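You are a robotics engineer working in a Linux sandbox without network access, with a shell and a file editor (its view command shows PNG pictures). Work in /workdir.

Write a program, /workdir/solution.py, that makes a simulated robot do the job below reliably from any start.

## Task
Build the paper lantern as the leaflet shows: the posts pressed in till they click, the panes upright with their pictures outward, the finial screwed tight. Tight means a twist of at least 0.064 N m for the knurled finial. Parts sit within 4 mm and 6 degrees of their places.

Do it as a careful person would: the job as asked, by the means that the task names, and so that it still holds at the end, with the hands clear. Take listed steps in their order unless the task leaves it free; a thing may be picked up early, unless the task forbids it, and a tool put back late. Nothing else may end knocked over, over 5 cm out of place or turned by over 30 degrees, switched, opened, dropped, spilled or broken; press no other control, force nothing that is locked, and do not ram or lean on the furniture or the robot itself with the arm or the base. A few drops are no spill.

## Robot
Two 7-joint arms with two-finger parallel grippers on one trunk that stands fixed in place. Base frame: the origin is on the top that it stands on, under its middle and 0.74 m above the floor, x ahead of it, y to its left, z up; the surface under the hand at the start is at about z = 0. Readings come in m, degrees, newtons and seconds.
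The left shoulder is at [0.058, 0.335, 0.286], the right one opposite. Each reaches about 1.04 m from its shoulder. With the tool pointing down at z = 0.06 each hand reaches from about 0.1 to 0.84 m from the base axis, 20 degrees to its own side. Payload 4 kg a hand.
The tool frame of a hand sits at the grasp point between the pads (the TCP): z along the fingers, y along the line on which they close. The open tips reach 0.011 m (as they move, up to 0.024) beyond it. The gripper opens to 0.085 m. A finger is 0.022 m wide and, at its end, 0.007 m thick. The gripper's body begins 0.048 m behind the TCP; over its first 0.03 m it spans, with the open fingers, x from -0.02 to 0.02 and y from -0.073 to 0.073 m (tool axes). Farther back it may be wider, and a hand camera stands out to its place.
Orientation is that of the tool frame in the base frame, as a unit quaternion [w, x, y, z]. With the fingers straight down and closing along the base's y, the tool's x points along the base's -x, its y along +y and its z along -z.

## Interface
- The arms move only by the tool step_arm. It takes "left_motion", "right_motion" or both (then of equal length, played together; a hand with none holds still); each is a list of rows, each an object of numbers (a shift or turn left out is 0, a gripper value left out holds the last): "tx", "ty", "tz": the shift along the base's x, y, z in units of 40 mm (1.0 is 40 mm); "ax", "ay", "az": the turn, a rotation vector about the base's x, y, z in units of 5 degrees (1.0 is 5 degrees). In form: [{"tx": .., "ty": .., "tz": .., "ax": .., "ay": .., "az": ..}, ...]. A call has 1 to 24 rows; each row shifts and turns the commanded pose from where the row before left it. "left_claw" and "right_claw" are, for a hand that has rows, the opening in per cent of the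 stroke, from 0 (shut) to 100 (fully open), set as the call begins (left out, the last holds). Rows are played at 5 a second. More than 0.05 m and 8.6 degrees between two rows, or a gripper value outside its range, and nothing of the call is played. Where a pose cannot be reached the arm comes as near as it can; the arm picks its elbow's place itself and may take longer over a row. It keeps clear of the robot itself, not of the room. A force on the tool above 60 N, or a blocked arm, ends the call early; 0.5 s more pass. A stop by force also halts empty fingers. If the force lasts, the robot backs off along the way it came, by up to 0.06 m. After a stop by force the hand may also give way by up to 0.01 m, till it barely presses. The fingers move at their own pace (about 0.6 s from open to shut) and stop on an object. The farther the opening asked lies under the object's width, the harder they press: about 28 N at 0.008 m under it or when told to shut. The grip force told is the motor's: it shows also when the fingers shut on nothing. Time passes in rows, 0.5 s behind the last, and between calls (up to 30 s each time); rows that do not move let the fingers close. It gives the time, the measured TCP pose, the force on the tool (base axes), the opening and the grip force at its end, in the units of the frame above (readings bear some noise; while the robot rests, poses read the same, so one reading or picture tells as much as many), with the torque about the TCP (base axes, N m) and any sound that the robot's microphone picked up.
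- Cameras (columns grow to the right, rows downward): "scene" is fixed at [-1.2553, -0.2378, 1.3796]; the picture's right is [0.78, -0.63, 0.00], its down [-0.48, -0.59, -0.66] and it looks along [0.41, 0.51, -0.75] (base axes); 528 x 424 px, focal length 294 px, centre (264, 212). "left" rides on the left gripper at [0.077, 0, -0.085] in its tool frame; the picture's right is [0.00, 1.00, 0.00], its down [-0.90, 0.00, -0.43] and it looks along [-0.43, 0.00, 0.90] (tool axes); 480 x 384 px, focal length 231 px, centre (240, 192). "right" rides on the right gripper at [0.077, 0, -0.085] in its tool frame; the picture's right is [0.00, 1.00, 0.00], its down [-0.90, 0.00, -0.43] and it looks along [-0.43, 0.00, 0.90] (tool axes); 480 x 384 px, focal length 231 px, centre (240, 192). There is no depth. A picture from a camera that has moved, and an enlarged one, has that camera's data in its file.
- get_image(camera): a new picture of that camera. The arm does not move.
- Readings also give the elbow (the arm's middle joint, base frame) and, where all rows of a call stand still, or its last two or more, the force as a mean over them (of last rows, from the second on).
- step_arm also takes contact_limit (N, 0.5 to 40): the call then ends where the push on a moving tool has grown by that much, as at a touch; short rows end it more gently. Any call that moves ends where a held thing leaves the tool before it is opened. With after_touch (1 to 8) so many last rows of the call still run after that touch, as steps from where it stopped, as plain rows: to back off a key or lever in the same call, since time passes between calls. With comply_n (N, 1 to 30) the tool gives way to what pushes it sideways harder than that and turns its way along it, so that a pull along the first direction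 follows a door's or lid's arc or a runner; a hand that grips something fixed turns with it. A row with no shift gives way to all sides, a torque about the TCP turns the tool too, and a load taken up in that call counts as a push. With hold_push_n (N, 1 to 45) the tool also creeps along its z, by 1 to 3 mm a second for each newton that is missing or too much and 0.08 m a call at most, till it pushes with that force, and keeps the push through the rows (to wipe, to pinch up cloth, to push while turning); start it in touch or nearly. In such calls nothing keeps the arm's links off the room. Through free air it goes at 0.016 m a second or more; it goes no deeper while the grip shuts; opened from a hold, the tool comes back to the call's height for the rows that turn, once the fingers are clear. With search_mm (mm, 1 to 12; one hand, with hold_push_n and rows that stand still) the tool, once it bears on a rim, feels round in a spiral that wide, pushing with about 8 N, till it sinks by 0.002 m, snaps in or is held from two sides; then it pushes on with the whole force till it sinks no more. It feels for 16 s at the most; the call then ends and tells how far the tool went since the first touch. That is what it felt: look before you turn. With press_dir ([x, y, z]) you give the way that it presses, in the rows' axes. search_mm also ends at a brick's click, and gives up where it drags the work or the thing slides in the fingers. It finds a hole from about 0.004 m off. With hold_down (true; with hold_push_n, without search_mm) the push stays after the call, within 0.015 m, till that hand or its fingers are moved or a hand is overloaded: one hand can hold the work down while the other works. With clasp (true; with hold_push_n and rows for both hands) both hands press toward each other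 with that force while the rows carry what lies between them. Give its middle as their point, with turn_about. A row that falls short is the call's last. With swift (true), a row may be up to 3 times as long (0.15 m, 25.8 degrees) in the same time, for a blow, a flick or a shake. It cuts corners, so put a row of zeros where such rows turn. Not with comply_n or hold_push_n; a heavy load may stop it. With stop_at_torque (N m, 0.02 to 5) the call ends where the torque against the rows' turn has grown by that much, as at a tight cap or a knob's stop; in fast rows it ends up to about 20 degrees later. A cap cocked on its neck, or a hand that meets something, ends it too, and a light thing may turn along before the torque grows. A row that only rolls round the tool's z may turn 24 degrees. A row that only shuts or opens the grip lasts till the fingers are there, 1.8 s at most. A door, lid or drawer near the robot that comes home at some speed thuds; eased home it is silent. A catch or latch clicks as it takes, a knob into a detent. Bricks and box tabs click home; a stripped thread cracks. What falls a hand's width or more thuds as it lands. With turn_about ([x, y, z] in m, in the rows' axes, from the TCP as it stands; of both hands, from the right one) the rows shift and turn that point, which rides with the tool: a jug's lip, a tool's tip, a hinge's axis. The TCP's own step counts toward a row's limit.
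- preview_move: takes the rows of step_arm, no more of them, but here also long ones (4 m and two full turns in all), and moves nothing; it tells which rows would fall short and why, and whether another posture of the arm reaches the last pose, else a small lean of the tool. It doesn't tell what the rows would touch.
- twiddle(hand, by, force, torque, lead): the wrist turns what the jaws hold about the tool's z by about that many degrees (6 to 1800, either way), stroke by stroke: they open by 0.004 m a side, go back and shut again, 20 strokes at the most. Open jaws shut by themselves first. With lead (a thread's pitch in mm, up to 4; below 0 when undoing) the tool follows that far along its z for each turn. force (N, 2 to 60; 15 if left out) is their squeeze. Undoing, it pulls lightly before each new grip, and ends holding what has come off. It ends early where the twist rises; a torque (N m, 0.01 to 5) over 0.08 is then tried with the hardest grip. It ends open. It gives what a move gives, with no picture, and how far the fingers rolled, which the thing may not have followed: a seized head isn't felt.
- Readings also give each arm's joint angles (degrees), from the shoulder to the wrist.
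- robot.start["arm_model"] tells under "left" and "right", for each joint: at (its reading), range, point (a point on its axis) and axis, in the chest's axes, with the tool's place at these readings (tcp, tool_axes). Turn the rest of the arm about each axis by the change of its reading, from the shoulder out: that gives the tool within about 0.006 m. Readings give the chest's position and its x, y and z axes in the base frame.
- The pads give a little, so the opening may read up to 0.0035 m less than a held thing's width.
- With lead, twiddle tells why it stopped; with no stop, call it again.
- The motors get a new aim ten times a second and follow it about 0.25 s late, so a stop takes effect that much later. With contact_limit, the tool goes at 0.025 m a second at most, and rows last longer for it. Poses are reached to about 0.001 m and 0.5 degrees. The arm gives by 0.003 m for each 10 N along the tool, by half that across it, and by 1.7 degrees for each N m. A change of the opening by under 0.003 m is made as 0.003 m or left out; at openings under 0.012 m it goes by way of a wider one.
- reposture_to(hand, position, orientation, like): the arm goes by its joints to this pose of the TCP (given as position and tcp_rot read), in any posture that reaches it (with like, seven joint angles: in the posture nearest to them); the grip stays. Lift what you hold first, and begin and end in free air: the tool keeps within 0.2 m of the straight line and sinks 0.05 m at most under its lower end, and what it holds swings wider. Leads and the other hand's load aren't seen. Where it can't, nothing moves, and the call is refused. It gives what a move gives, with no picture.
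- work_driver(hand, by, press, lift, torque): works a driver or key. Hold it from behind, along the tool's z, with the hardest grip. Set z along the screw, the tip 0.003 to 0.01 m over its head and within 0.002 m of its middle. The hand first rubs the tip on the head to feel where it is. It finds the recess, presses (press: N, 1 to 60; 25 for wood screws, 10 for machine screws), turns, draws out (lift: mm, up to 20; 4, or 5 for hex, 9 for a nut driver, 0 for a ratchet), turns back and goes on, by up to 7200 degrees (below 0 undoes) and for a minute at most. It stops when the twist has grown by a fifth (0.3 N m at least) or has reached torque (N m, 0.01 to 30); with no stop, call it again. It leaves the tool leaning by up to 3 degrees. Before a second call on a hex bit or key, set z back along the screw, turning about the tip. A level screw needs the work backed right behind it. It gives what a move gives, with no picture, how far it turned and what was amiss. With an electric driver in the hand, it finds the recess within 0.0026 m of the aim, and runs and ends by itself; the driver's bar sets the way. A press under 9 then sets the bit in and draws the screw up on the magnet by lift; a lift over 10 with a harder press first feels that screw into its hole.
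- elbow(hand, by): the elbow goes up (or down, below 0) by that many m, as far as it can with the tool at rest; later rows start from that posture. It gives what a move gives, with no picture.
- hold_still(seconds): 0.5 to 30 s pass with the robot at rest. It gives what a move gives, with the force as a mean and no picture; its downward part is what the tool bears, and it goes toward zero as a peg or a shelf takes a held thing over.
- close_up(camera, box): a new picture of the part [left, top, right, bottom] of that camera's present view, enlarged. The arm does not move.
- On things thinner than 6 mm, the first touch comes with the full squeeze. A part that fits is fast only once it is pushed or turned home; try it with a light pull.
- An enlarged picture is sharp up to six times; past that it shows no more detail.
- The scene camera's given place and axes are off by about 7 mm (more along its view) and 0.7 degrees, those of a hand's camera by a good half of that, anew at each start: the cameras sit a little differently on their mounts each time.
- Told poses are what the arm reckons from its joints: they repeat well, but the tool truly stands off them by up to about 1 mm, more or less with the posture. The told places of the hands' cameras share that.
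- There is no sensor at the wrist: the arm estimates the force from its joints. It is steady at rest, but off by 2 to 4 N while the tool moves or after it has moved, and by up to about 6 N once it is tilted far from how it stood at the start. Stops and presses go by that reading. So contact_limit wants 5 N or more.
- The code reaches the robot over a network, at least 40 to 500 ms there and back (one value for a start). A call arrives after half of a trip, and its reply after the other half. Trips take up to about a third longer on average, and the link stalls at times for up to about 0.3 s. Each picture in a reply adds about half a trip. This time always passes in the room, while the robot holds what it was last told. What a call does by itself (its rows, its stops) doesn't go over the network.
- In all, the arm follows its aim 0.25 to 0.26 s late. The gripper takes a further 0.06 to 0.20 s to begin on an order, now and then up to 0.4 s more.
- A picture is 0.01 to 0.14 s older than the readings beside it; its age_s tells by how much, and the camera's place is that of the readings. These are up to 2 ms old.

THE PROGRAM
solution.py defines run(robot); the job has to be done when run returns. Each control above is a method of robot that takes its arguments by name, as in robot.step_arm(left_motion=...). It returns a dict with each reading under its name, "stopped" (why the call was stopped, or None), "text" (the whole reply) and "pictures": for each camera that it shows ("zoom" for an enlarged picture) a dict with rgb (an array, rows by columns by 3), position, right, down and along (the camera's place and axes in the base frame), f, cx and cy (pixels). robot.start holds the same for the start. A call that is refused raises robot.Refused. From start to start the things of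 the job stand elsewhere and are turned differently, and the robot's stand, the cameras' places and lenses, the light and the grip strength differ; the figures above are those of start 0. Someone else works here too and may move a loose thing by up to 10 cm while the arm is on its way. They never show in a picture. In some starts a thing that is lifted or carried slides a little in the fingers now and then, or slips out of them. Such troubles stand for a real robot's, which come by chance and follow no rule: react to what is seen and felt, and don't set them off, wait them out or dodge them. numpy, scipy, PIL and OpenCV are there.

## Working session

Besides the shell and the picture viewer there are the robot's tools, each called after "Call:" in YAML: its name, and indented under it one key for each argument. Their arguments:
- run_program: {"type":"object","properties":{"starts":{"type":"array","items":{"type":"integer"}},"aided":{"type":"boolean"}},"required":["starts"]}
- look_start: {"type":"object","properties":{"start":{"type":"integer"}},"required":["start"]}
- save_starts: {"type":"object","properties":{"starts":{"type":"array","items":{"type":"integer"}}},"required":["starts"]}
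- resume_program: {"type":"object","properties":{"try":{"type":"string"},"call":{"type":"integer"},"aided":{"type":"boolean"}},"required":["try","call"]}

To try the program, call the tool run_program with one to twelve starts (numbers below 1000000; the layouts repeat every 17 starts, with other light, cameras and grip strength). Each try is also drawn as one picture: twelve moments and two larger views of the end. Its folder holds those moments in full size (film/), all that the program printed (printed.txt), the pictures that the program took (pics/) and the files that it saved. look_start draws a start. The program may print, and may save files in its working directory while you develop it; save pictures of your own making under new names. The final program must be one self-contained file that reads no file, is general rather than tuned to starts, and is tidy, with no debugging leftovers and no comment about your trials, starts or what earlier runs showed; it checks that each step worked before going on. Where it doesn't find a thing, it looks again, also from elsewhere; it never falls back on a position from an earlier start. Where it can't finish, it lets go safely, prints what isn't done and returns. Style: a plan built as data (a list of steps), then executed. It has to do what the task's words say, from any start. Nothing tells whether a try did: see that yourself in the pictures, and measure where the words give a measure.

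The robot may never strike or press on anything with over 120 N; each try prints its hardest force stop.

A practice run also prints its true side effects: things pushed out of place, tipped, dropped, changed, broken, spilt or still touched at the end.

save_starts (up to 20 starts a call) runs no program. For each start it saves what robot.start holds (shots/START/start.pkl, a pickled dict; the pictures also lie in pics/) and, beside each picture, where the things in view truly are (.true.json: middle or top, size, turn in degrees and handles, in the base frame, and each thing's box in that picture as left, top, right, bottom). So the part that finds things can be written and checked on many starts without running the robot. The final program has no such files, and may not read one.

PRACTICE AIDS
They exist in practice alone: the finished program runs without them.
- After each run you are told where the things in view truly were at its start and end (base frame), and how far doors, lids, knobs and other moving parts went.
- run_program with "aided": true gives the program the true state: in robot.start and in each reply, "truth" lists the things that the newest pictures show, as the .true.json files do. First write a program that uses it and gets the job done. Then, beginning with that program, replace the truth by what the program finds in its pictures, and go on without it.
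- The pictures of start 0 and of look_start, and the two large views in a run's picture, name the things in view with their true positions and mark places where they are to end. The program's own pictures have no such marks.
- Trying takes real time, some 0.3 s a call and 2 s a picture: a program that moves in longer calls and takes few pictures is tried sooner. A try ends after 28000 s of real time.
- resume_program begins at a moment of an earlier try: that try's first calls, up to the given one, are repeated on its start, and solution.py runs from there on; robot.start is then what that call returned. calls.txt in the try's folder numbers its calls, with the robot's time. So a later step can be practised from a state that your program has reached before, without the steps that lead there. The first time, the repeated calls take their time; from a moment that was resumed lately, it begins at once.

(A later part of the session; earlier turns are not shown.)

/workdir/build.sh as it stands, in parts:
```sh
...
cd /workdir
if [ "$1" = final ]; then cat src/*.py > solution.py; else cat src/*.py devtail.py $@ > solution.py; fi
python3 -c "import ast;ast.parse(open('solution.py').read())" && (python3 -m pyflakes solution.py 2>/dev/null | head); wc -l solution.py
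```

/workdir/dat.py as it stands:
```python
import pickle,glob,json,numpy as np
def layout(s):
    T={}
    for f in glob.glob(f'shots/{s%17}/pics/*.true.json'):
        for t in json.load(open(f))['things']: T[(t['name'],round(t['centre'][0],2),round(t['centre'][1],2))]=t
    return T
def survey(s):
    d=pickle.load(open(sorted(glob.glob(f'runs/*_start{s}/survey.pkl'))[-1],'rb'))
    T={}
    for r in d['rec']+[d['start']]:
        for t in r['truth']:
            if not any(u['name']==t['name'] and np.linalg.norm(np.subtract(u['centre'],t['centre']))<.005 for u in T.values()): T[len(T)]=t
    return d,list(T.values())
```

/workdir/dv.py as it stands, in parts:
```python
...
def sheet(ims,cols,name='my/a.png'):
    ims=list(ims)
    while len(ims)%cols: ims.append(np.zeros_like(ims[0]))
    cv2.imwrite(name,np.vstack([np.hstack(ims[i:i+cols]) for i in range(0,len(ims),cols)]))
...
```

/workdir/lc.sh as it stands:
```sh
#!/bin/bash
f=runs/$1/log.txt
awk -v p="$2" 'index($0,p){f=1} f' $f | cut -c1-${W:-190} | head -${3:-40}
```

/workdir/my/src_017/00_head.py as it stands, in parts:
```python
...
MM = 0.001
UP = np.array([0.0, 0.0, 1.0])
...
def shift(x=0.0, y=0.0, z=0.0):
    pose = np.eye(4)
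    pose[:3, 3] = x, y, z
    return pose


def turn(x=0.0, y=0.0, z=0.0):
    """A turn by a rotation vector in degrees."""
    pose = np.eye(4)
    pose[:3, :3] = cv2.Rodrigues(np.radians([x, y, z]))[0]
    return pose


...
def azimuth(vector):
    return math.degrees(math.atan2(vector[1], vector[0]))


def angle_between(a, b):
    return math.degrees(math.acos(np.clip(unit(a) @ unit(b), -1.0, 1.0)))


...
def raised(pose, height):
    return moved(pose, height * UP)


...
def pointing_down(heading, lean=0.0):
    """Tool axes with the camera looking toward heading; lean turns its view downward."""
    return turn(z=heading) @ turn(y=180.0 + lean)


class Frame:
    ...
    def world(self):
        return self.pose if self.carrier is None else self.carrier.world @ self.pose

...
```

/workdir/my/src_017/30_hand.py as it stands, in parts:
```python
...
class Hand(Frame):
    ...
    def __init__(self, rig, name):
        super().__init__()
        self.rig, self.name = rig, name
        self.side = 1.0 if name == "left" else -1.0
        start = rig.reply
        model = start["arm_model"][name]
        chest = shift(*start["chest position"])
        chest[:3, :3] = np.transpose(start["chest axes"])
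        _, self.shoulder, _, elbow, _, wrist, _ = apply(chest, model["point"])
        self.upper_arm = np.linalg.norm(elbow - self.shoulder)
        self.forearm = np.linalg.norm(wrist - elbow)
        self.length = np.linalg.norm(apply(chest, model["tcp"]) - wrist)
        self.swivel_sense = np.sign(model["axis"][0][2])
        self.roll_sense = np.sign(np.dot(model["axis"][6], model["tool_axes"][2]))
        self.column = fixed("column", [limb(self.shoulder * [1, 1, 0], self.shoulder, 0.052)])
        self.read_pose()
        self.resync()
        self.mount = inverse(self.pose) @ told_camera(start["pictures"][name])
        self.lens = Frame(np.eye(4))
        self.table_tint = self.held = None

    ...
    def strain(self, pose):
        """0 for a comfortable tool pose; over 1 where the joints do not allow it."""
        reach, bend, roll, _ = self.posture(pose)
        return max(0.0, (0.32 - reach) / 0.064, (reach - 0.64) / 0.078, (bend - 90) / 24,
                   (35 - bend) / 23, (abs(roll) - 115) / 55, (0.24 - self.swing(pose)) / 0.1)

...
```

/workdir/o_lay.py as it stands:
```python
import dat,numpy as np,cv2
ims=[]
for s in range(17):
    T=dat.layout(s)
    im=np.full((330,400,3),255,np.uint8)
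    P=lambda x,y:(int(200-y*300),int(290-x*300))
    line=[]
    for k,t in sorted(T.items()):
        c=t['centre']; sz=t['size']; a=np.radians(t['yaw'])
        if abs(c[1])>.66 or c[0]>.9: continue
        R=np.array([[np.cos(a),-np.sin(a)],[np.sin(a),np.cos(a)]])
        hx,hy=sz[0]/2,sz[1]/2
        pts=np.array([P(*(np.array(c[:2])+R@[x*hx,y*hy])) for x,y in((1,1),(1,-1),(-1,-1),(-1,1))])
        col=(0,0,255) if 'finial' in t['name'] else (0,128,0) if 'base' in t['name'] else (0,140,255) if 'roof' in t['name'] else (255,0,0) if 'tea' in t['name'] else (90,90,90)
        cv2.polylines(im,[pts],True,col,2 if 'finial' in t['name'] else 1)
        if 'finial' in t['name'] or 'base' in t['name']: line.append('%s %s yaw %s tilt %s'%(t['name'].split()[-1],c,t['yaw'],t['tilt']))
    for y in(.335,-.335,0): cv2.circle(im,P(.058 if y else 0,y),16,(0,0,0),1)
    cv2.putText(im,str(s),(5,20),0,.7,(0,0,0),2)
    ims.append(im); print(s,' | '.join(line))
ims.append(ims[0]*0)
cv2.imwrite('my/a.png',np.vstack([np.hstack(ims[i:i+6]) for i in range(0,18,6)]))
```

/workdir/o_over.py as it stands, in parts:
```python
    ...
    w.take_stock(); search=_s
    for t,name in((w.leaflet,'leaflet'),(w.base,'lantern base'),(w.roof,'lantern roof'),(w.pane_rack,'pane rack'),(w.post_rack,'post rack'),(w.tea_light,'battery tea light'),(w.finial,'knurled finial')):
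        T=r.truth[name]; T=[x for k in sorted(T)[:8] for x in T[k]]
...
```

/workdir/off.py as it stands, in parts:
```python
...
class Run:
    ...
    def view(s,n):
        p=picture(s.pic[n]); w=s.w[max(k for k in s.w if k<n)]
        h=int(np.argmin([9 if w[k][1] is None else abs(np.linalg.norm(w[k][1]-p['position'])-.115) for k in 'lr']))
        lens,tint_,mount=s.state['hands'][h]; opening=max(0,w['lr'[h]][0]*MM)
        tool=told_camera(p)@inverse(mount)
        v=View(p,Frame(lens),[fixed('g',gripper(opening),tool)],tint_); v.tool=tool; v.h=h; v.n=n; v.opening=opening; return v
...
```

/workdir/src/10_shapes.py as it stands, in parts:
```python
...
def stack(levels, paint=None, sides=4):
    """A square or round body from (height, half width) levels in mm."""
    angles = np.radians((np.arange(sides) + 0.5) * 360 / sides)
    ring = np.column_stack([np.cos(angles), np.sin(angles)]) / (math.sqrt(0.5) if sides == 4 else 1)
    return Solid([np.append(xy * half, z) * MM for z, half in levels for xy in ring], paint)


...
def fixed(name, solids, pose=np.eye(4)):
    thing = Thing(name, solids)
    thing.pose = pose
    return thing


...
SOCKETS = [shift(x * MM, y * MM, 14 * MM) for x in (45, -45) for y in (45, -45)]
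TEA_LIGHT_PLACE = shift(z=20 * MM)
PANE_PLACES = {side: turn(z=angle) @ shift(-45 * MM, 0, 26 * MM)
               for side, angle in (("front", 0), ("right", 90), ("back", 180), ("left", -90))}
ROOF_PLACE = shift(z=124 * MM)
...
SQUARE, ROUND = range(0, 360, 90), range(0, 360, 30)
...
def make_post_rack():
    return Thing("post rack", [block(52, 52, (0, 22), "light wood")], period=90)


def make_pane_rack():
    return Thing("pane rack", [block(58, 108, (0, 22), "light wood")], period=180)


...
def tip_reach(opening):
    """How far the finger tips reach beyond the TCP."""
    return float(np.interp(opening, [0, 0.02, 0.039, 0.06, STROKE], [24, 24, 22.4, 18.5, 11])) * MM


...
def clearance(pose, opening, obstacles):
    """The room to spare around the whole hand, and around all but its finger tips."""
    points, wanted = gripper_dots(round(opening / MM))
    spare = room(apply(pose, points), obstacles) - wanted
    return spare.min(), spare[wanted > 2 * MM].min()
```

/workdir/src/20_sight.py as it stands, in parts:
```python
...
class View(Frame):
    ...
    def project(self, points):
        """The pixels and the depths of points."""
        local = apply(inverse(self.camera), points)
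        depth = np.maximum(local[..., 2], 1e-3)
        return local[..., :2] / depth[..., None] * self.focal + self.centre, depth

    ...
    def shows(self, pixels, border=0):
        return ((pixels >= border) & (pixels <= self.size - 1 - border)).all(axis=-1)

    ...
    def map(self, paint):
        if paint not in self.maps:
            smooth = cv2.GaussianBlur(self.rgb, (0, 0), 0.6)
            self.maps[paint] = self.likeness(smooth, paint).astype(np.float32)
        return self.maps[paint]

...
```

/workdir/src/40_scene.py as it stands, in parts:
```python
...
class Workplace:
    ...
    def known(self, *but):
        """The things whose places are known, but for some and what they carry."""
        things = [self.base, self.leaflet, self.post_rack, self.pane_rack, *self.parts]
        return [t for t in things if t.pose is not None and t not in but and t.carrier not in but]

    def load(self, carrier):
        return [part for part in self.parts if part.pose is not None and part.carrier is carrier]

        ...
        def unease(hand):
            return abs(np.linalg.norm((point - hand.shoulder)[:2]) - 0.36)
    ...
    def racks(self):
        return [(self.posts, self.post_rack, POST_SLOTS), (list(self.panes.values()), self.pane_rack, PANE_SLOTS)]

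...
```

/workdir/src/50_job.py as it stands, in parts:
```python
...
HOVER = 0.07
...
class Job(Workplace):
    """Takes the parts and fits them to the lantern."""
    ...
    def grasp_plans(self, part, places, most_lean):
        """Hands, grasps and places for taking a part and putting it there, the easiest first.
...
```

```bash
cd /workdir && python3 o_lay.py >/dev/null; W=230 ./lc.sh 019_start138 'STEP sliding in the moon' 60
```

```text
STEP sliding in the moon pane t569 call 329
   grasp moon pane right pick (234.1 319.8 103.9|y104.7 t164.5) strain 0.00 place (297.8 45.4 126.6|y0.0 t165.0) strain 0.00
      #331 t575.7 step l n24  P[369.1, 546.9, 411.2] F[0.1, 0.3, 0.4] w16.0 J-32,8,3,79,1,92,-48 
      #332 t576.8 step l n2  P[370.2, 569.3, 420.5] F[-0.3, -0.8, 0.3] w16.0 J-33,10,4,75,1,94,-52 
      #334 t580.3 step r n13 {'right_claw': 28.7} P[244.5, 303.8, 169.6] F[0.1, 0.6, 0.1] w24.4 J59,49,-19,61,3,62,33 
   fit066 t580 moon pane 0.90 (226.1 319.9 4.5|y15.2 t3.7) | moon [-0.8,-0.3,0,0,-0.5,-0.6] cpu0.0
      #336 t581.9 step r n3  P[238.7, 308.7, 148.6] F[-1.7, 0.7, 0.1] w24.4 J60,50,-19,63,4,58,32 
      #337 t584.6 step r n10 {'contact_limit': 9.0} P[232.2, 318.7, 104.3] F[-0.2, 0.5, -1.9] w24.4 J62,54,-18,64,4,53,31 
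      #338 t585.7 step r n2  P[233.4, 319.0, 104.1] F[0.3, 1.7, -1.7] w24.4 J61,54,-18,64,4,53,31 
   home_in [ 0.7  0.4 -0.3] -> [-0.5  0.1 -0.1] ang 0.19
   fit067 t586 moon pane 0.91 (226.4 319.0 4.5|y15.2 t3.7) | moon [0.1,-1.0,0,0.1,0,0] cpu0.0
      #340 t587.9 step r n4 {'right_claw': 0.0} P[233.1, 319.0, 104.1] F[-0.9, 1.1, -1.3] w2.4 J61,54,-18,64,4,53,31 
      #341 t589.6 step r n5  P[227.3, 316.9, 134.6] F[0.4, 0.7, -0.7] w2.4 J64,50,-17,66,6,52,29 
      #343 t594.5 step r n20  P[296.9, 46.1, 258.6] F[0.8, 1.0, -0.5] w2.4 J79,17,15,98,11,60,-70 
   fit068 t594 base 0.86 (301.2 0.9 1.0|y0.0 t0.1) post 0.40  post 0.68  post 0.53  post 0.79  | base[0.9,0.7,0,0,0,0] cpu0.1
      #345 t596.1 step r n3 {'contact_limit': 8.0} P[298.6, 46.5, 247.8] F[1.9, 0.6, -1.4] w2.4 J78,18,15,99,11,58,-70 
      #346 t597.0 step r n1  P[299.0, 46.3, 248.3] F[2.2, 0.4, -1.3] w2.4 J78,18,15,99,11,58,-70 
      #349 t600.5 step l n11 {'left_claw': 100.0} P[270.5, 196.1, 424.0] F[-0.9, 0.3, -0.5] w85.2 J-22,-17,-24,99,-21,93,-104 
   fit069 t600 moon pane 0.73 (303.9 45.9 150.1|y-89.8 t0.3) base 0.86  post 0.78  post 0.64  post 0.79  post 0.83  | base[0,0,0,0.1,-0.1,0] View[0.3,0,-0.2,-0.2,0,0.1] moon [3.1,0.5,-0.8,0.4,-0.3,-0.1] cpu0.2
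      #351 t602.5 step r n4  P[301.8, 46.3, 238.3] F[0.3, 0.9, -0.4] w2.4 J75,19,14,98,7,58,-65 
      #352 t603.6 step r n2  P[301.4, 46.3, 238.4] F[1.7, 1.0, -0.1] w2.4 J75,19,14,98,7,58,-65 
      #353 t604.7 step r n2  P[301.2, 46.2, 238.0] F[1.9, 1.1, 0.5] w2.4 J75,19,14,98,7,58,-66 
      #354 t605.8 step r n2  P[300.7, 46.1, 238.1] F[3.3, 1.2, 0.3] w2.4 J75,19,14,99,7,58,-66 
      #355 t606.9 step r n2  P[300.7, 46.0, 238.1] F[3.3, 1.3, 0.2] w2.4 J75,19,14,99,7,58,-66 
   home_in [-0.8 -0.3 -0.3] -> [-0.8  0.  -0.1] ang 0.80
      #356 t611.4 step r n19 {'contact_limit': 7.0} P[294.4, 45.9, 210.4] F[4.3, 1.2, -0.2] w2.4 J79,20,15,104,11,51,-72 
      #357 t615.4 step r n18 {'contact_limit': 8.0} P[295.1, 46.0, 139.1] F[4.1, 1.8, 0.4] w2.4 J78,26,15,110,11,39,-74 stopped in row 17 (right hand): the force on the tool changed by as much as was asked; the commanded pose now 
      #358 t618.1 step r n10 {'hold_push_n': 6} P[295.1, 46.2, 139.0] F[3.9, 0.5, 6.5] w2.4 J78,26,15,110,11,39,-74 
   TROUBLE t618 the moon pane sticks in the grooves
      #359 t620.6 step r n9  P[293.5, 45.4, 255.9] F[0.7, -0.7, 0.5] w2.4 J78,17,14,99,11,59,-70 
      #361 t621.9 step r n2  P[296.1, 46.6, 256.4] F[1.1, -0.7, -0.2] w2.4 J79,17,14,98,12,59,-71 
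   fit070 t622 base 0.86 (301.0 1.5 1.1|y0.6 t0.1) post 0.50  post 0.68  post 0.47  post 0.78  | base[-0.3,0.5,0,0,0,0.6] cpu0.1
      #363 t623.3 step r n2 {'contact_limit': 8.0} P[295.1, 47.1, 247.2] F[1.7, 2.2, -0.4] w2.4 J78,18,14,100,12,58,-71 
      #364 t624.2 step r n1  P[295.1, 47.0, 247.5] F[1.7, 2.3, -0.4] w2.4 J78,18,14,100,12,58,-71 
   fit071 t624 moon pane 0.75 (300.9 46.5 149.8|y-89.3 t0.4) base 0.87  post 0.75  post 0.61  post 0.73  post 0.81  | base[0,0,0,0,0,0] View[0.6,-0.3,0,-0.1,-0.1,0] moon [-1.1,1.3,-0.4,0.1,0.1,-0.1] cpu0.2
      #367 t626.5 step r n4  P[300.7, 47.0, 237.0] F[1.7, 0.6, -2.1] w2.4 J74,19,13,98,7,58,-65 
      #368 t627.6 step r n2  P[300.9, 48.0, 238.1] F[2.4, 1.8, -1.2] w2.4 J74,20,13,98,7,59,-65 
      #369 t628.7 step r n2  P[301.1, 47.9, 238.1] F[1.8, 1.9, -1.3] w2.4 J74,20,13,98,7,59,-65 
      #370 t629.8 step r n2  P[301.9, 48.7, 237.8] F[0.2, 1.7, -0.7] w2.4 J74,20,13,97,7,59,-64 
   home_in [0.5 1.2 0.9] -> [ 0.1 -0.1  0.1] ang 0.45
      #371 t634.3 step r n19 {'contact_limit': 7.0} P[296.2, 48.2, 210.5] F[-2.1, -1.1, 1.7] w2.4 J78,21,14,103,11,52,-71 
      #372 t636.2 step r n18 {'contact_limit': 8.0} P[296.3, 47.7, 188.4] F[1.3, 0.6, -0.2] w2.4 J78,22,14,105,12,48,-73 stopped in row 7 (right hand): the force on the tool changed by as much as was asked; the commanded pose now 
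      #373 t638.9 step r n10 {'hold_push_n': 6} P[296.3, 47.8, 182.0] F[-2.3, -4.2, 4.4] w2.4 J78,23,14,106,12,47,-73 
   TROUBLE t639 the moon pane sticks in the grooves
      #374 t641.0 step r n7  P[296.3, 48.4, 257.0] F[0.5, 0.9, -0.5] w2.4 J78,17,13,98,12,60,-70 
      #376 t642.3 step r n2  P[296.3, 48.6, 257.7] F[-0.5, -0.1, -0.2] w2.4 J78,17,13,98,12,60,-70 
   fit072 t642 base 0.83 (300.7 1.9 1.1|y0.4 t0.1) post 0.50  post 0.69  post 0.53  post 0.78  | base[-0.2,0.4,0,0,0,-0.2] cpu0.1
      #378 t644.0 step r n3 {'contact_limit': 8.0} P[296.1, 48.2, 246.9] F[0.5, 0.9, 1.3] w2.4 J78,18,13,99,12,58,-71 
      #379 t645.0 step r n1  P[296.1, 48.3, 247.3] F[0.5, 0.8, 1.3] w2.4 J78,18,13,99,12,58,-71 
   fit073 t645 moon pane 0.72 (300.7 48.1 149.5|y-89.8 t0.4) base 0.86  post 0.73  post 0.64  post 0.76  post 0.82  | base[-0.1,0.2,0.1,0.1,0,0] View[0.1,-0.3,-0.1,-0.1,-0.1,0] moon [-0.1,0.1,0.2,0,-0.5,0] cpu0.3
      #382 t647.4 step r n4  P[300.7, 47.0, 237.8] F[1.8, 1.8, -1.1] w2.4 J74,19,13,98,8,58,-66 
      #383 t648.5 step r n2  P[300.7, 47.7, 237.9] F[1.7, 0.5, -0.1] w2.4 J74,19,12,98,8,58,-66 
   home_in [0.2 0.9 0.4] -> [0.2 0.4 0.3] ang 0.44
      #384 t653.0 step r n19 {'contact_limit': 7.0} P[294.9, 47.4, 209.6] F[1.3, 0.9, 0.4] w2.4 J78,20,14,104,13,51,-73 
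      #385 t657.1 step r n18 {'contact_limit': 8.0} P[295.4, 47.0, 139.1] F[-0.3, 0.0, -0.3] w2.4 J78,27,14,110,14,39,-76 stopped in row 17 (right hand): the force on the tool changed by as much as was asked; the commanded pose no
      #386 t659.8 step r n10 {'hold_push_n': 6} P[295.8, 47.1, 139.0] F[-0.5, -2.6, 6.2] w2.4 J78,27,14,110,13,39,-76 
   TROUBLE t660 the moon pane sticks in the grooves
      #387 t662.3 step r n9  P[295.1, 48.3, 255.7] F[0.4, -0.9, -1.3] w2.4 J78,17,13,98,12,59,-72 
      #389 t663.6 step r n2  P[296.0, 48.5, 257.4] F[0.8, -0.3, -0.5] w2.4 J78,17,13,98,12,59,-71 
   fit074 t664 base 0.79 (301.0 1.9 1.1|y0.4 t0.2) post 0.32  post 0.68  post 0.50  post 0.78  | base[0.4,-0.2,0,0,0,0] cpu0.1
```

View /workdir/my/a.png

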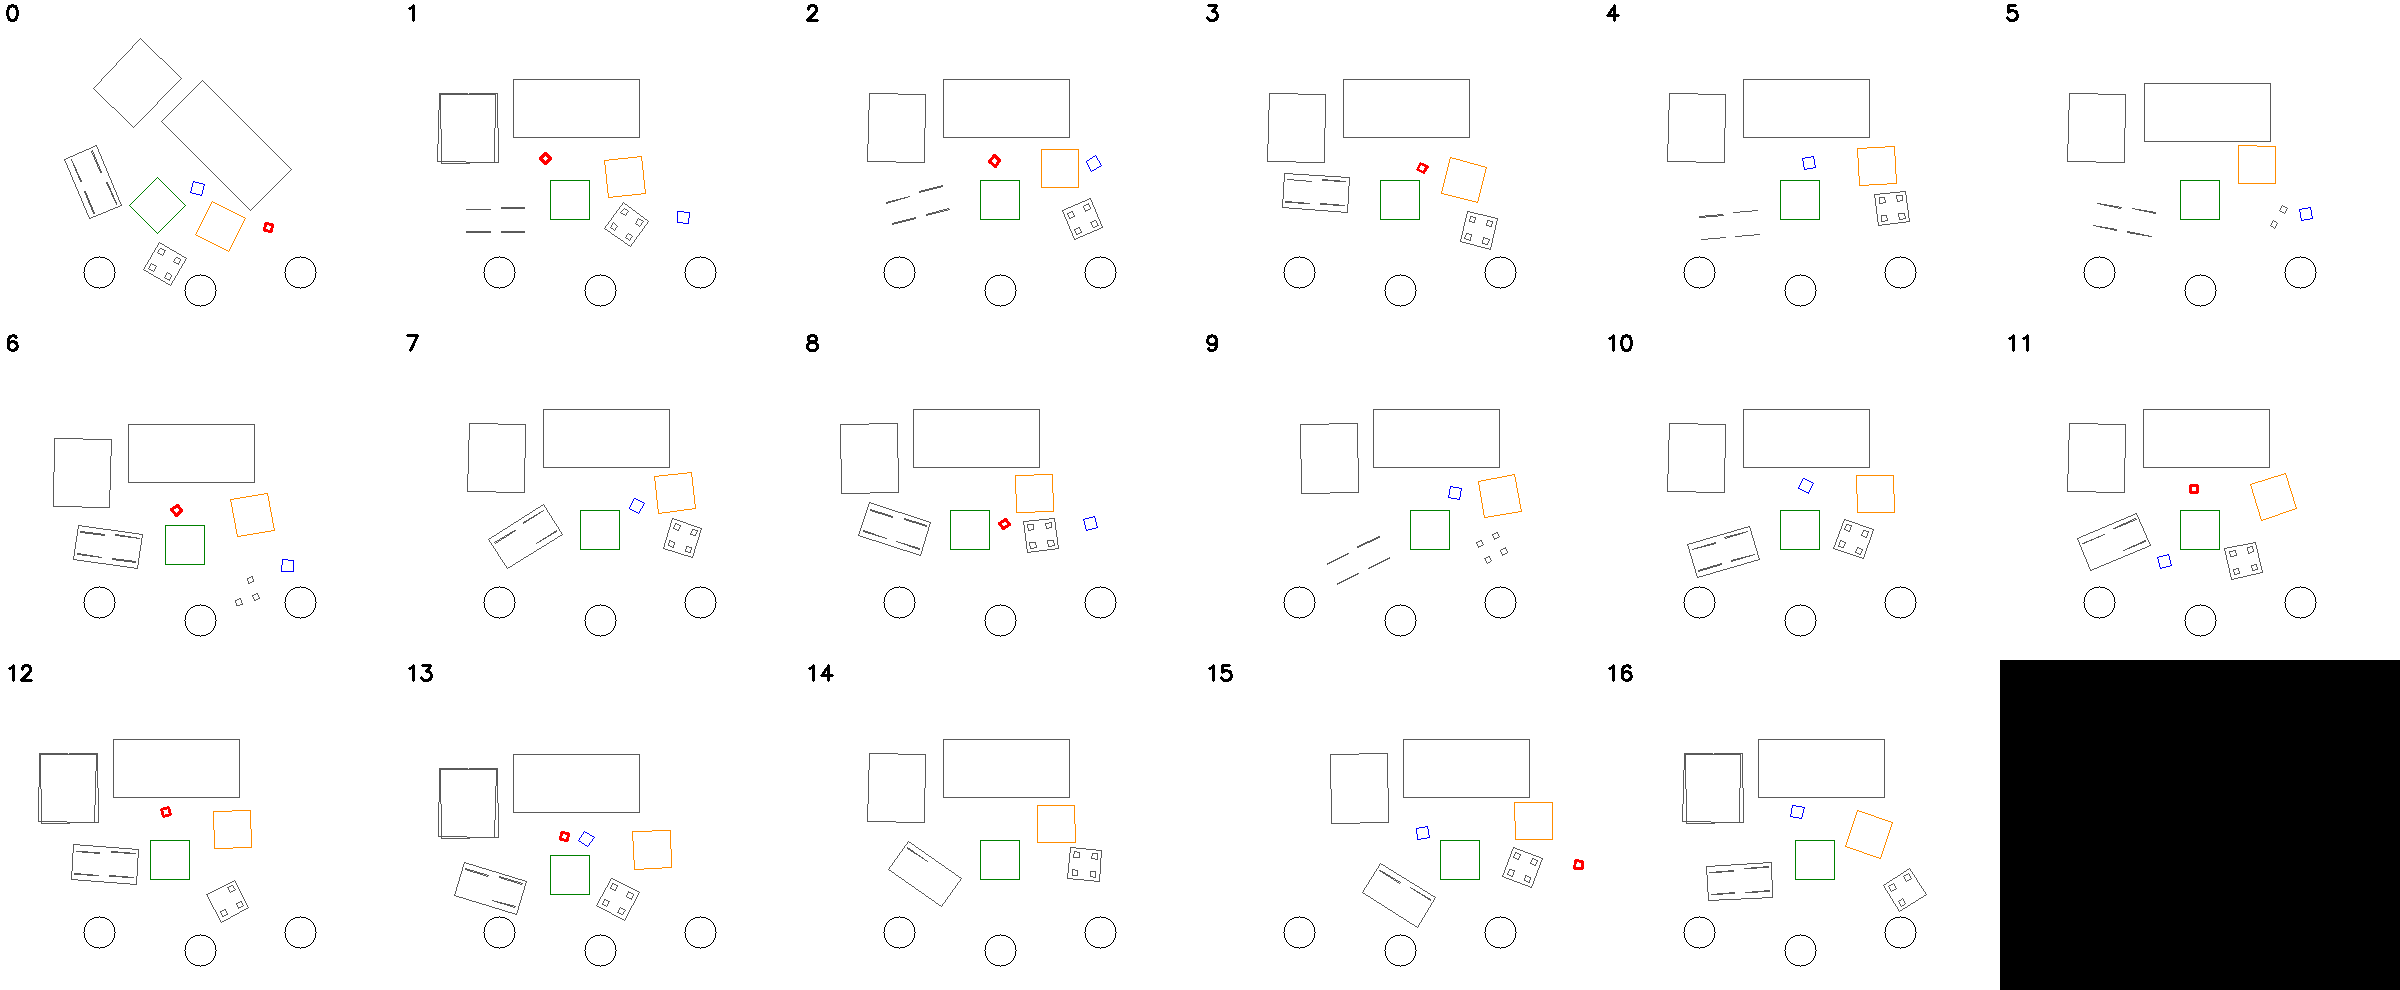

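```bash
cd /workdir && ls shots | tr '\n' ' '; ls runs | tr '\n' ' '; cat > o_feas.py <<'EOF'
# offline: which parts have a grasp plan in which layout
import glob,pickle,sys,numpy as np,json
exec(''.join(open(f).read() for f in sorted(glob.glob('src/*.py'))))
def truth(s):
    T={}
    def add(t):
        k=(t['name'],)
        for u in T.get(t['name'],[]):
            if np.linalg.norm(np.subtract(u['centre'],t['centre']))<.01: return
        T.setdefault(t['name'],[]).append(t)
    for d in glob.glob('shots/*'):
        if int(d.split('/')[1])%17==s:
            for f in glob.glob(d+'/pics/*.true.json'):
                for t in json.load(open(f))['things']: add(t)
    for f in glob.glob('runs/*_start*/truth.pkl'):
        if int(f.split('start')[1].split('/')[0])%17==s:
            for name,h in pickle.load(open(f,'rb')).items():
                if h and min(h)<30 and (name not in T or 'post'in name):
                    for n in h:
                        if n<30:
                            for t in h[n]: add(t)
    return T
class Fake:
    class Refused(Exception): pass
    def __init__(s,start): s.start=start
def job_for(s):
    job=Job(Fake(pickle.load(open('shots/%d/start.pkl'%s,'rb')))); T=truth(s)
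    def P(t,off=0): return shift(*t['centre'][:2])@turn(z=t['yaw']+off)
    job.base.pose=P(T['lantern base'][0],90)
    job.leaflet.pose=P(min(T['leaflet'],key=lambda t:abs(t['centre'][1])),90)
    for name,thing,off in(('pane rack',job.pane_rack,90),('post rack',job.post_rack,0),('lantern roof',job.roof,0),('battery tea light',job.tea_light,0)):
        if name in T: thing.pose=P(T[name][0],off)
    for parts,rack,slots in job.racks():
        if rack.pose is None:
            ts=[t for k in T for t in T[k] if (k.endswith(' pane') if rack is job.pane_rack else k=='grooved post')]
            if len(ts)==4: rack.pose=shift(*np.mean([t['centre'][:2] for t in ts],0))@turn(z=ts[0]['yaw']+(90 if rack is job.pane_rack else 0))
            else: print('no',rack.name); continue
        for p,sl in zip(parts,slots): p.pose,p.carrier=sl,rack
    return job,T
if __name__=='__main__':
  for s in map(int,sys.argv[1:] or range(17)):
    job,T=job_for(s); out=[]
    def best(part,place,turns):
        r=next(job.grasp_plans(part,[job.base.world@place@turn(z=a) for a in turns],90),None)
        return '----' if r is None else '%s%02d%s'%(r[0].name[0],angle_between((part.world@r[1])[:3,2],-UP),'^' if max(r[0].strain(part.world@r[1]),r[0].strain(r[2]@r[1]))>.75 else ' ')
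    for i,p in enumerate(job.posts):
        if p.pose is not None: out.append(best(p,SOCKETS[i],SQUARE)); p.pose,p.carrier=SOCKETS[i],job.base
    print(s,'posts',*out,'tea',job.tea_light.pose is not None and best(job.tea_light,TEA_LIGHT_PLACE,ROUND),'roof',best(job.roof,ROOF_PLACE,SQUARE))
    for p in job.panes.values():
        if p.pose is None: continue
        slot=p.pose; row=[]
        for a in(0,180):
            p.pose=slot@turn(z=a); row+=[best(p,pl,(0,)) for pl in PANE_PLACES.values()]
        print('    ',(p.world[:2,3]*1000).round(),*row)
EOF
time python3 o_feas.py
```

```text
0 1 10 11 12 13 14 15 16 2 3 4 5 6 7 8 800 801 802 803 804 805 806 807 808 809 810 811 812 813 814 815 816 817 818 819 9 002_start1 003_start2 004_start2 005_start2 006_start2 007_start2 008_start2 009_start2 010_start2 011_start0 011_start1 012_start102 012_start103 012_start104 012_start105 012_start106 012_start107 012_start108 012_start109 012_start110 012_start111 012_start112 012_start113 013_start2 014_start2 015_start119 015_start120 015_start121 015_start122 015_start123 015_start125 015_start127 015_start130 015_start131 015_start132 015_start134 015_start135 016_start119 016_start120 016_start121 016_start123 016_start127 016_start130 016_start132 016_start134 017_start136 017_start137 017_start138 017_start140 017_start142 017_start147 017_start149 017_start151 019_start137 019_start138 019_start142 019_start147 019_start149 019_start151 0 posts r00  r00  r00  r00  tea r00  roof l00 
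     [428. 342.] l00  l00^ l00  l00  l00  l00  l00  l00^
     [321. 297.] l15  l00  l00  l00  l00  l00  l00  l00 
     [397. 415.] l00  ---- l00  l00  l00  l00  l00  l15^
     [290. 370.] l15  l00^ l15  l15  l15  l15  l15  l00^
1 posts l00  l00  r00  l00  tea l00  roof l00 
     [271. 406.] l15  l15  l15  l15  l15  l15  l15  l15 
     [271. 290.] r14  r14  r00^ r14  r00^ r14  r14  r14 
     [191. 406.] r14  l29  l29  r30  l29  r30  r14  r14 
     [191. 290.] r00  r00  r00  r14  r00  r14  r14  r00 
2 posts r15  l14  l00  l00  tea r00  roof r00 
     [304. 340.] l00  l00  l00  l00  l00  l00  l00  l00 
     [334. 228.] l00  l00  l00  l00  l00  l00  l00  l00 
     [228. 320.] r14  r15  r15  r14  r15  r14  r14  r14 
     [258. 208.] r00  r00  r00  r00  r00  r00  r00  r00 
3 posts l14  l14  l00  l00  tea r00  roof r00 
     [368. 335.] l00  l00  l00  l00  l00  l00  l00  l00 
     [360. 219.] l00  l00  l00  l00  l00  l00  l00  l00 
     [288. 341.] l00^ l00^ l00^ l00^ l00^ l00^ l00^ l00^
     [280. 225.] r00  r00  l00  r00  l00  r00  r00  r00 
4 posts r00  r15  r00  r15  tea r00  roof r00 
     [248. 296.] r00  r00^ r00^ r14  r00^ r14  r14  r14 
     [259. 181.] r00  r00  r00  r00  l00  r00  r00  r00 
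     [169. 289.] r14  r14  r14  r14  r14^ r14  r14  r14 
     [180. 174.] r00  r00  r00  r00  r00  r00  r00  r00 
5 posts r15  l00  r00  l00  tea ---- roof r00 
     [285. 301.] r14  r14  l15^ r14  l15^ r14  r14  r14 
     [263. 187.] r00  r00  r00  r00  l00  r00  r00  r00 
     [207. 316.] r14  r14  r14  r14  r14^ r14  r14  r14 
     [185. 202.] r00  r00  r00  r00  r00  r00  r00  r00 
6 posts l00  l00  l00  l00  tea l00  roof l00 
     [290. 358.] l00^ l00^ l00^ l00^ l00^ l00^ l00^ l00^
     [274. 243.] r00  r00  l00^ r00  l00^ r00  r00  r00 
     [212. 369.] r14  r14  l29  r14  l29  r14  r14  r14 
     [196. 254.] r00  r00  r00  r00  r00^ r00  r00  r00 
7 posts r15  l14  r00  l00  tea l00  roof r00 
     [280. 318.] l15  l15  l15  l15  l15  l15  l15  l15 
     [341. 220.] l00  l00  l00  l00  l00  l00  l00  l00 
     [213. 276.] r00  r00  r00  r00  r00  r00  r00  r00 
     [274. 178.] r00  r00  r00  r00  r00  r00  r00  r00 
8 posts l00  l00  r00  l00  tea l00  roof r00 
     [358. 394.] l00  l00  l00  l00  l00  l00  l00  l00 
     [322. 284.] l00  l00  l00  l00  l00  l00  l00  l00 
     [282. 418.] l00  l15  l15  l15  l15  l15  l15  l00 
     [246. 308.] r14  r14  r14  r14  l29  r14  r14  r14 
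9 posts r15  r15  r15  l14  tea l00  roof r00 
     [208. 209.] r00  r00  r00  r00  r00  r00  r00  r00 
     [259. 104.] r00  l00  r00  r00  r00  r00  r00  l00 
     [136. 174.] r00  r00  r00  r00  r00  r00  r00  r00 
     [187.  69.] r00  l00  r00  r00  r00  r00  r00  l00 
10 posts r00  l00  r00  l00  tea r00  roof r00 
     [249. 322.] r14  r15  r15  r14  r15  r14  r14  r15 
     [281. 210.] r00  r00  l00  r00  l00  r00  r00  r00 
     [173. 300.] r14  r00  r00  r14  r00  r14  r14  r14 
     [205. 188.] r00  r00  r00  r00  r00  r00  r00  r00 
11 posts l00  l00  l00  l00  tea r00  roof r00 
     [273. 356.] l15  l15  l15  l29  r29  l29  l15  l15 
     [318. 249.] l00  l00  l00  l00  l00  l00  l00  l00 
     [200. 325.] r14  r15  r15  r14  r15  r14  r14  r15 
     [245. 218.] r00  r00  r00  r00  r00  r00  r00  r00 
12 posts l00  l00  l00  l00  tea r00  roof l00 
     [329. 372.] l00  l00  l00  l00  l00  l00  l00  l00 
     [321. 256.] l00  l00  l00  l00  l00  l00  l00  l00 
     [249. 378.] r14  l29  l29  l29  l29  r14  r14  r14 
     [241. 262.] r00  r00  r00  r14  r00  r00  r14  r00 
13 posts l00  l00  r00  r00  tea r00  roof l00 
     [261. 410.] ---- l15  l15  l15  l15  l15  l15  r30 
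     [227. 299.] r14  r14  r14^ r14  r00^ r14  r14  r14 
     [185. 433.] ---- l29  l29  l29  l29  l29  l29^ ----
     [151. 322.] ---- ---- ---- ---- ---- ---- ---- ----
14 posts r00  r15  r00  r15  tea l00  roof r00 
     [319. 274.] l00  l00  l00  l00  l00  l00  l00  l00 
     [252. 179.] r00  r00  r00  r00  l00  r00  r00  r00 
     [254. 319.] r14  l29  l15  r14  l15  r14  r14  r14 
     [187. 224.] r00  r00  r00  r00  r00  r00  r00  r00 
15 posts r00  r15  r15  r15  tea l00  roof r00 
     [246.  32.] l00  l00  r00  r00  l00  r00  r00  l00 
     [185. -66.] l00  l00  r00  l00  l00  r15  r00  l00 
     [179.  74.] l00  r00^ r00  r00  l00  r00  r00  l00 
     [118. -24.] r15  l14  r15  r15  l15  r15  r15  l14 
16 posts r15  r29  l14  l15  tea l00  roof r00 
     [264. 261.] r00  r00  r00  r00  r00^ r00  r00  r00 
     [270. 145.] r00  l00  r00  r00  l00  r00  r00  l00 
     [184. 257.] r00  r00  r00  r00  r00  r00  r00  r00 
     [190. 141.] r00  r00  r00  r00  r00  r00  r00  r00 
real	2m33.385s
user	2m32.890s
sys	0m0.082s
```

```bash
cd /workdir && cat > o_col.py <<'EOF'
from off import *
r=Run('019_start149')
ims=[]
for n in sorted(r.pic):
    try: v=r.view(n)
    except Exception as e: continue
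    pts=np.array([[.06,.33,z] for z in (0,.1,.2)])
    px,d=v.project(pts)
    if v.shows(px,30).sum()>=2 and d.min()>.1:
        im=v.rgb[...,::-1].astype(np.uint8).copy()
        for z in (0,.05,.1,.15,.2,.25):
            ring=np.array([[.058+.046*np.cos(a),.335+.046*np.sin(a),z] for a in np.linspace(0,6.28,40)])
            for p in v.project(ring)[0]: cv2.circle(im,tuple(np.rint(p).astype(int).tolist()),0,(0,0,255),-1)
        cv2.putText(im,str(n),(5,20),0,.6,(0,255,0),1); ims.append(cv2.rotate(im,cv2.ROTATE_180))
print(len(ims)); sheet(ims[:6],3)
import pickle
s=pickle.load(open('shots/13/start.pkl','rb')); print(s['arm_model']['left']['point'],s['chest position'])
EOF
python3 o_col.py
```

```text
9
[[0.06, 0.33, -0.1283], [0.0605, 0.3353, 0.0], [0.0996, 0.3377, 0.2068], [0.1405, 0.328, 0.4131], [0.3313, 0.4067, 0.3831], [0.427, 0.4495, 0.3681], [0.4271, 0.4493, 0.2007]] [-0.0, 0.0001, 0.2857]
```

View /workdir/my/a.png

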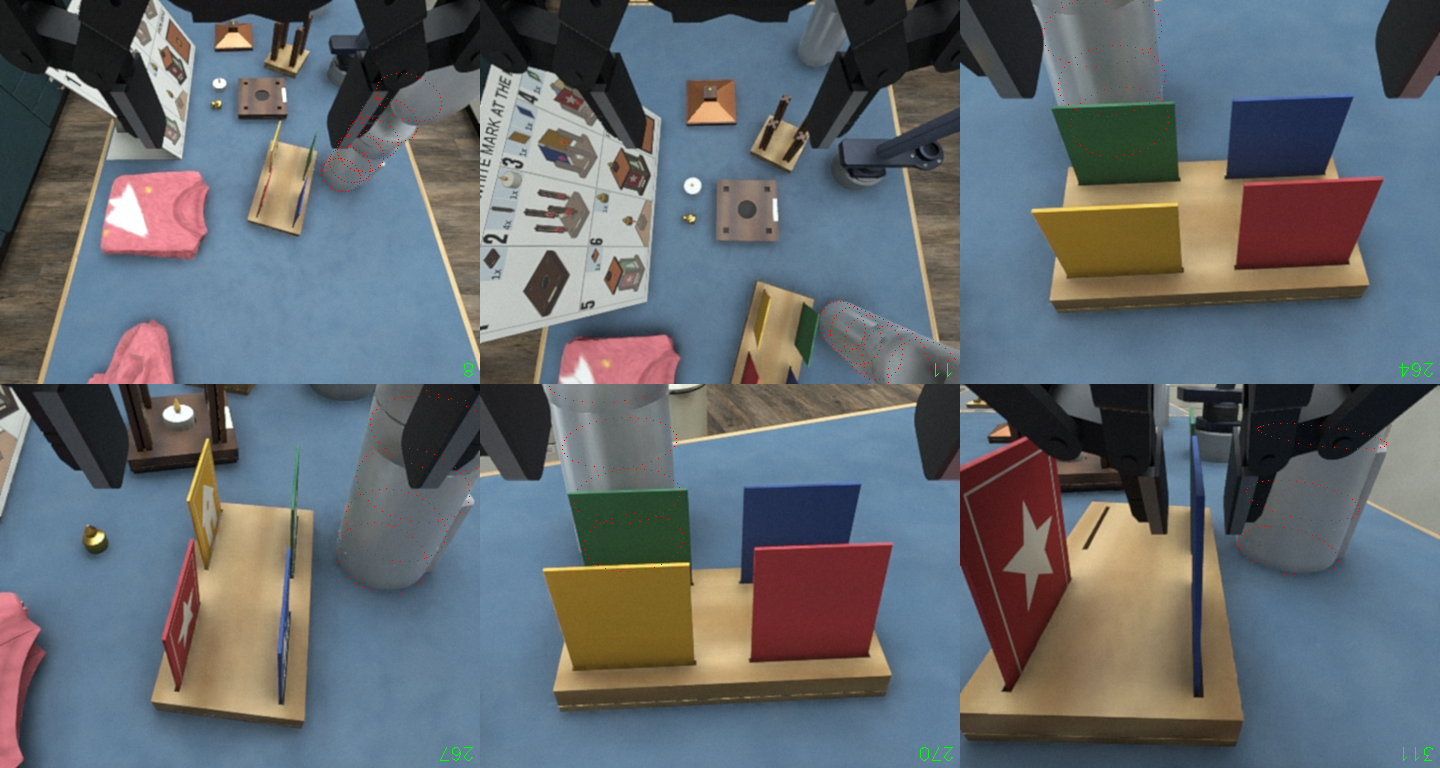

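```bash
cd /workdir && cat > o_f2.py <<'EOF'
from o_feas import *
job,T=job_for(13)
for i,p in enumerate(job.posts): p.pose,p.carrier=SOCKETS[i],job.base
job.tea_light.pose=None
col=fixed('c',[stack([(0,48),(333,48)],sides=16)],shift(.06,.33))
job.rig.stand[1]=col
pane=list(job.panes.values())[3]; print(pane.world[:3,3], azimuth(pane.world[:3,0]))
there=job.known(pane)+job.rig.stand
for side in (-25,-12,0,12,25):
  for height,depth in ((90,14),(97,8)):
    row=[]
    for lean in range(-75,76,15):
        g=shift(y=side*MM,z=height*MM)@pointing_down(90,lean)@shift(z=depth*MM-tip_reach(pane.width))
        pose=pane.world@g
        poses=[pose,pose@shift(z=-.03),pose@shift(z=-HOVER),raised(pose,.04),raised(pose,.1)]
        c=min(clearance(q,o,there+[pane])[0] for q in poses for o in (7.4*MM,24.4*MM))
        g2=g@turn(z=180); pose=pane.world@g2
        poses=[pose,pose@shift(z=-.03),pose@shift(z=-HOVER),raised(pose,.04),raised(pose,.1)]
        c2=min(clearance(q,o,there+[pane])[0] for q in poses for o in (7.4*MM,24.4*MM))
        pl=job.base.world@PANE_PLACES['right']
        h=next((z for z in range(0,80,2) if all(clearance(raised(pl@g,z*MM),o,there)[0]>=0 for o in(7.4*MM,16*MM))),99)
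        u=min(job.unease(hd,pane.world@x) for hd in job.rig.hands for x in(g,g2))
        row.append('%3d:%3d/%2d%s'%(lean,max(c,c2)*1000,h,'*' if u<9 else ' '))
    print('%3d %d'%(side,height),' '.join(row))
EOF
python3 o_f2.py
```

```text
[0.15107714 0.32214148 0.006     ] -17.000000000000004
-25 90 -75:-23/99* -60:-24/54* -45:-15/22  -30:-18/20* -15:-27/16*   0:-27/30*  15:-27/28   30:-24/28   45:-14/99   60: -8/99*  75: -6/99*
-25 97 -75:-24/99* -60:-23/40* -45:-16/14* -30:-15/12* -15:-26/10*   0:-27/16*  15:-27/16   30:-23/12   45:-12/99   60: -5/99*  75: -6/99*
-12 90 -75:-23/99* -60:-23/40* -45:-15/16  -30:-25/10* -15:-27/ 0*   0:-27/ 0*  15:-26/ 0   30:-17/ 0   45: -7/99   60: -6/99*  75: -6/99*
-12 97 -75:-24/99* -60:-24/36* -45:-13/ 6  -30:-23/ 0* -15:-27/ 0*   0:-27/ 0*  15:-26/ 0   30:-15/ 0   45: -4/99   60: -3/99*  75: -6/99*
  0 90 -75:-24/99* -60:-24/34* -45:-22/10  -30:-27/ 0* -15:-27/ 0*   0:-27/ 0*  15:-21/ 0   30: -8/ 0   45:  0/99   60: -6/99*  75: -6/99*
  0 97 -75:-24/99* -60:-23/30* -45:-20/ 0  -30:-27/ 0* -15:-27/ 0*   0:-27/ 0*  15:-20/ 0   30: -6/ 0   45:  1/99*  60: -3/99*  75: -6/99*
 12 90 -75:-23/99* -60:-23/34* -45:-27/ 0  -30:-27/ 0* -15:-27/ 0*   0:-25/ 0*  15:-13/ 0   30:  0/10   45:  1/99*  60: -6/99*  75: -6/99*
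 12 97 -75:-23/99* -60:-22/18* -45:-26/ 0  -30:-27/ 0* -15:-27/ 0*   0:-25/ 0   15:-12/ 0   30:  1/99   45:  1/99*  60: -3/99*  75: -6/99*
 25 90 -75:-23/99* -60:-26/24* -45:-27/26  -30:-27/28* -15:-27/28*   0:-17/30   15: -2/16   30:  1/99   45:  1/99*  60: -6/99*  75: -6/99*
 25 97 -75:-23/99* -60:-24/16* -45:-27/10  -30:-27/12* -15:-27/16*   0:-17/16   15: -1/10   30:  1/99   45:  1/99*  60: -3/99*  75: -6/99*
```

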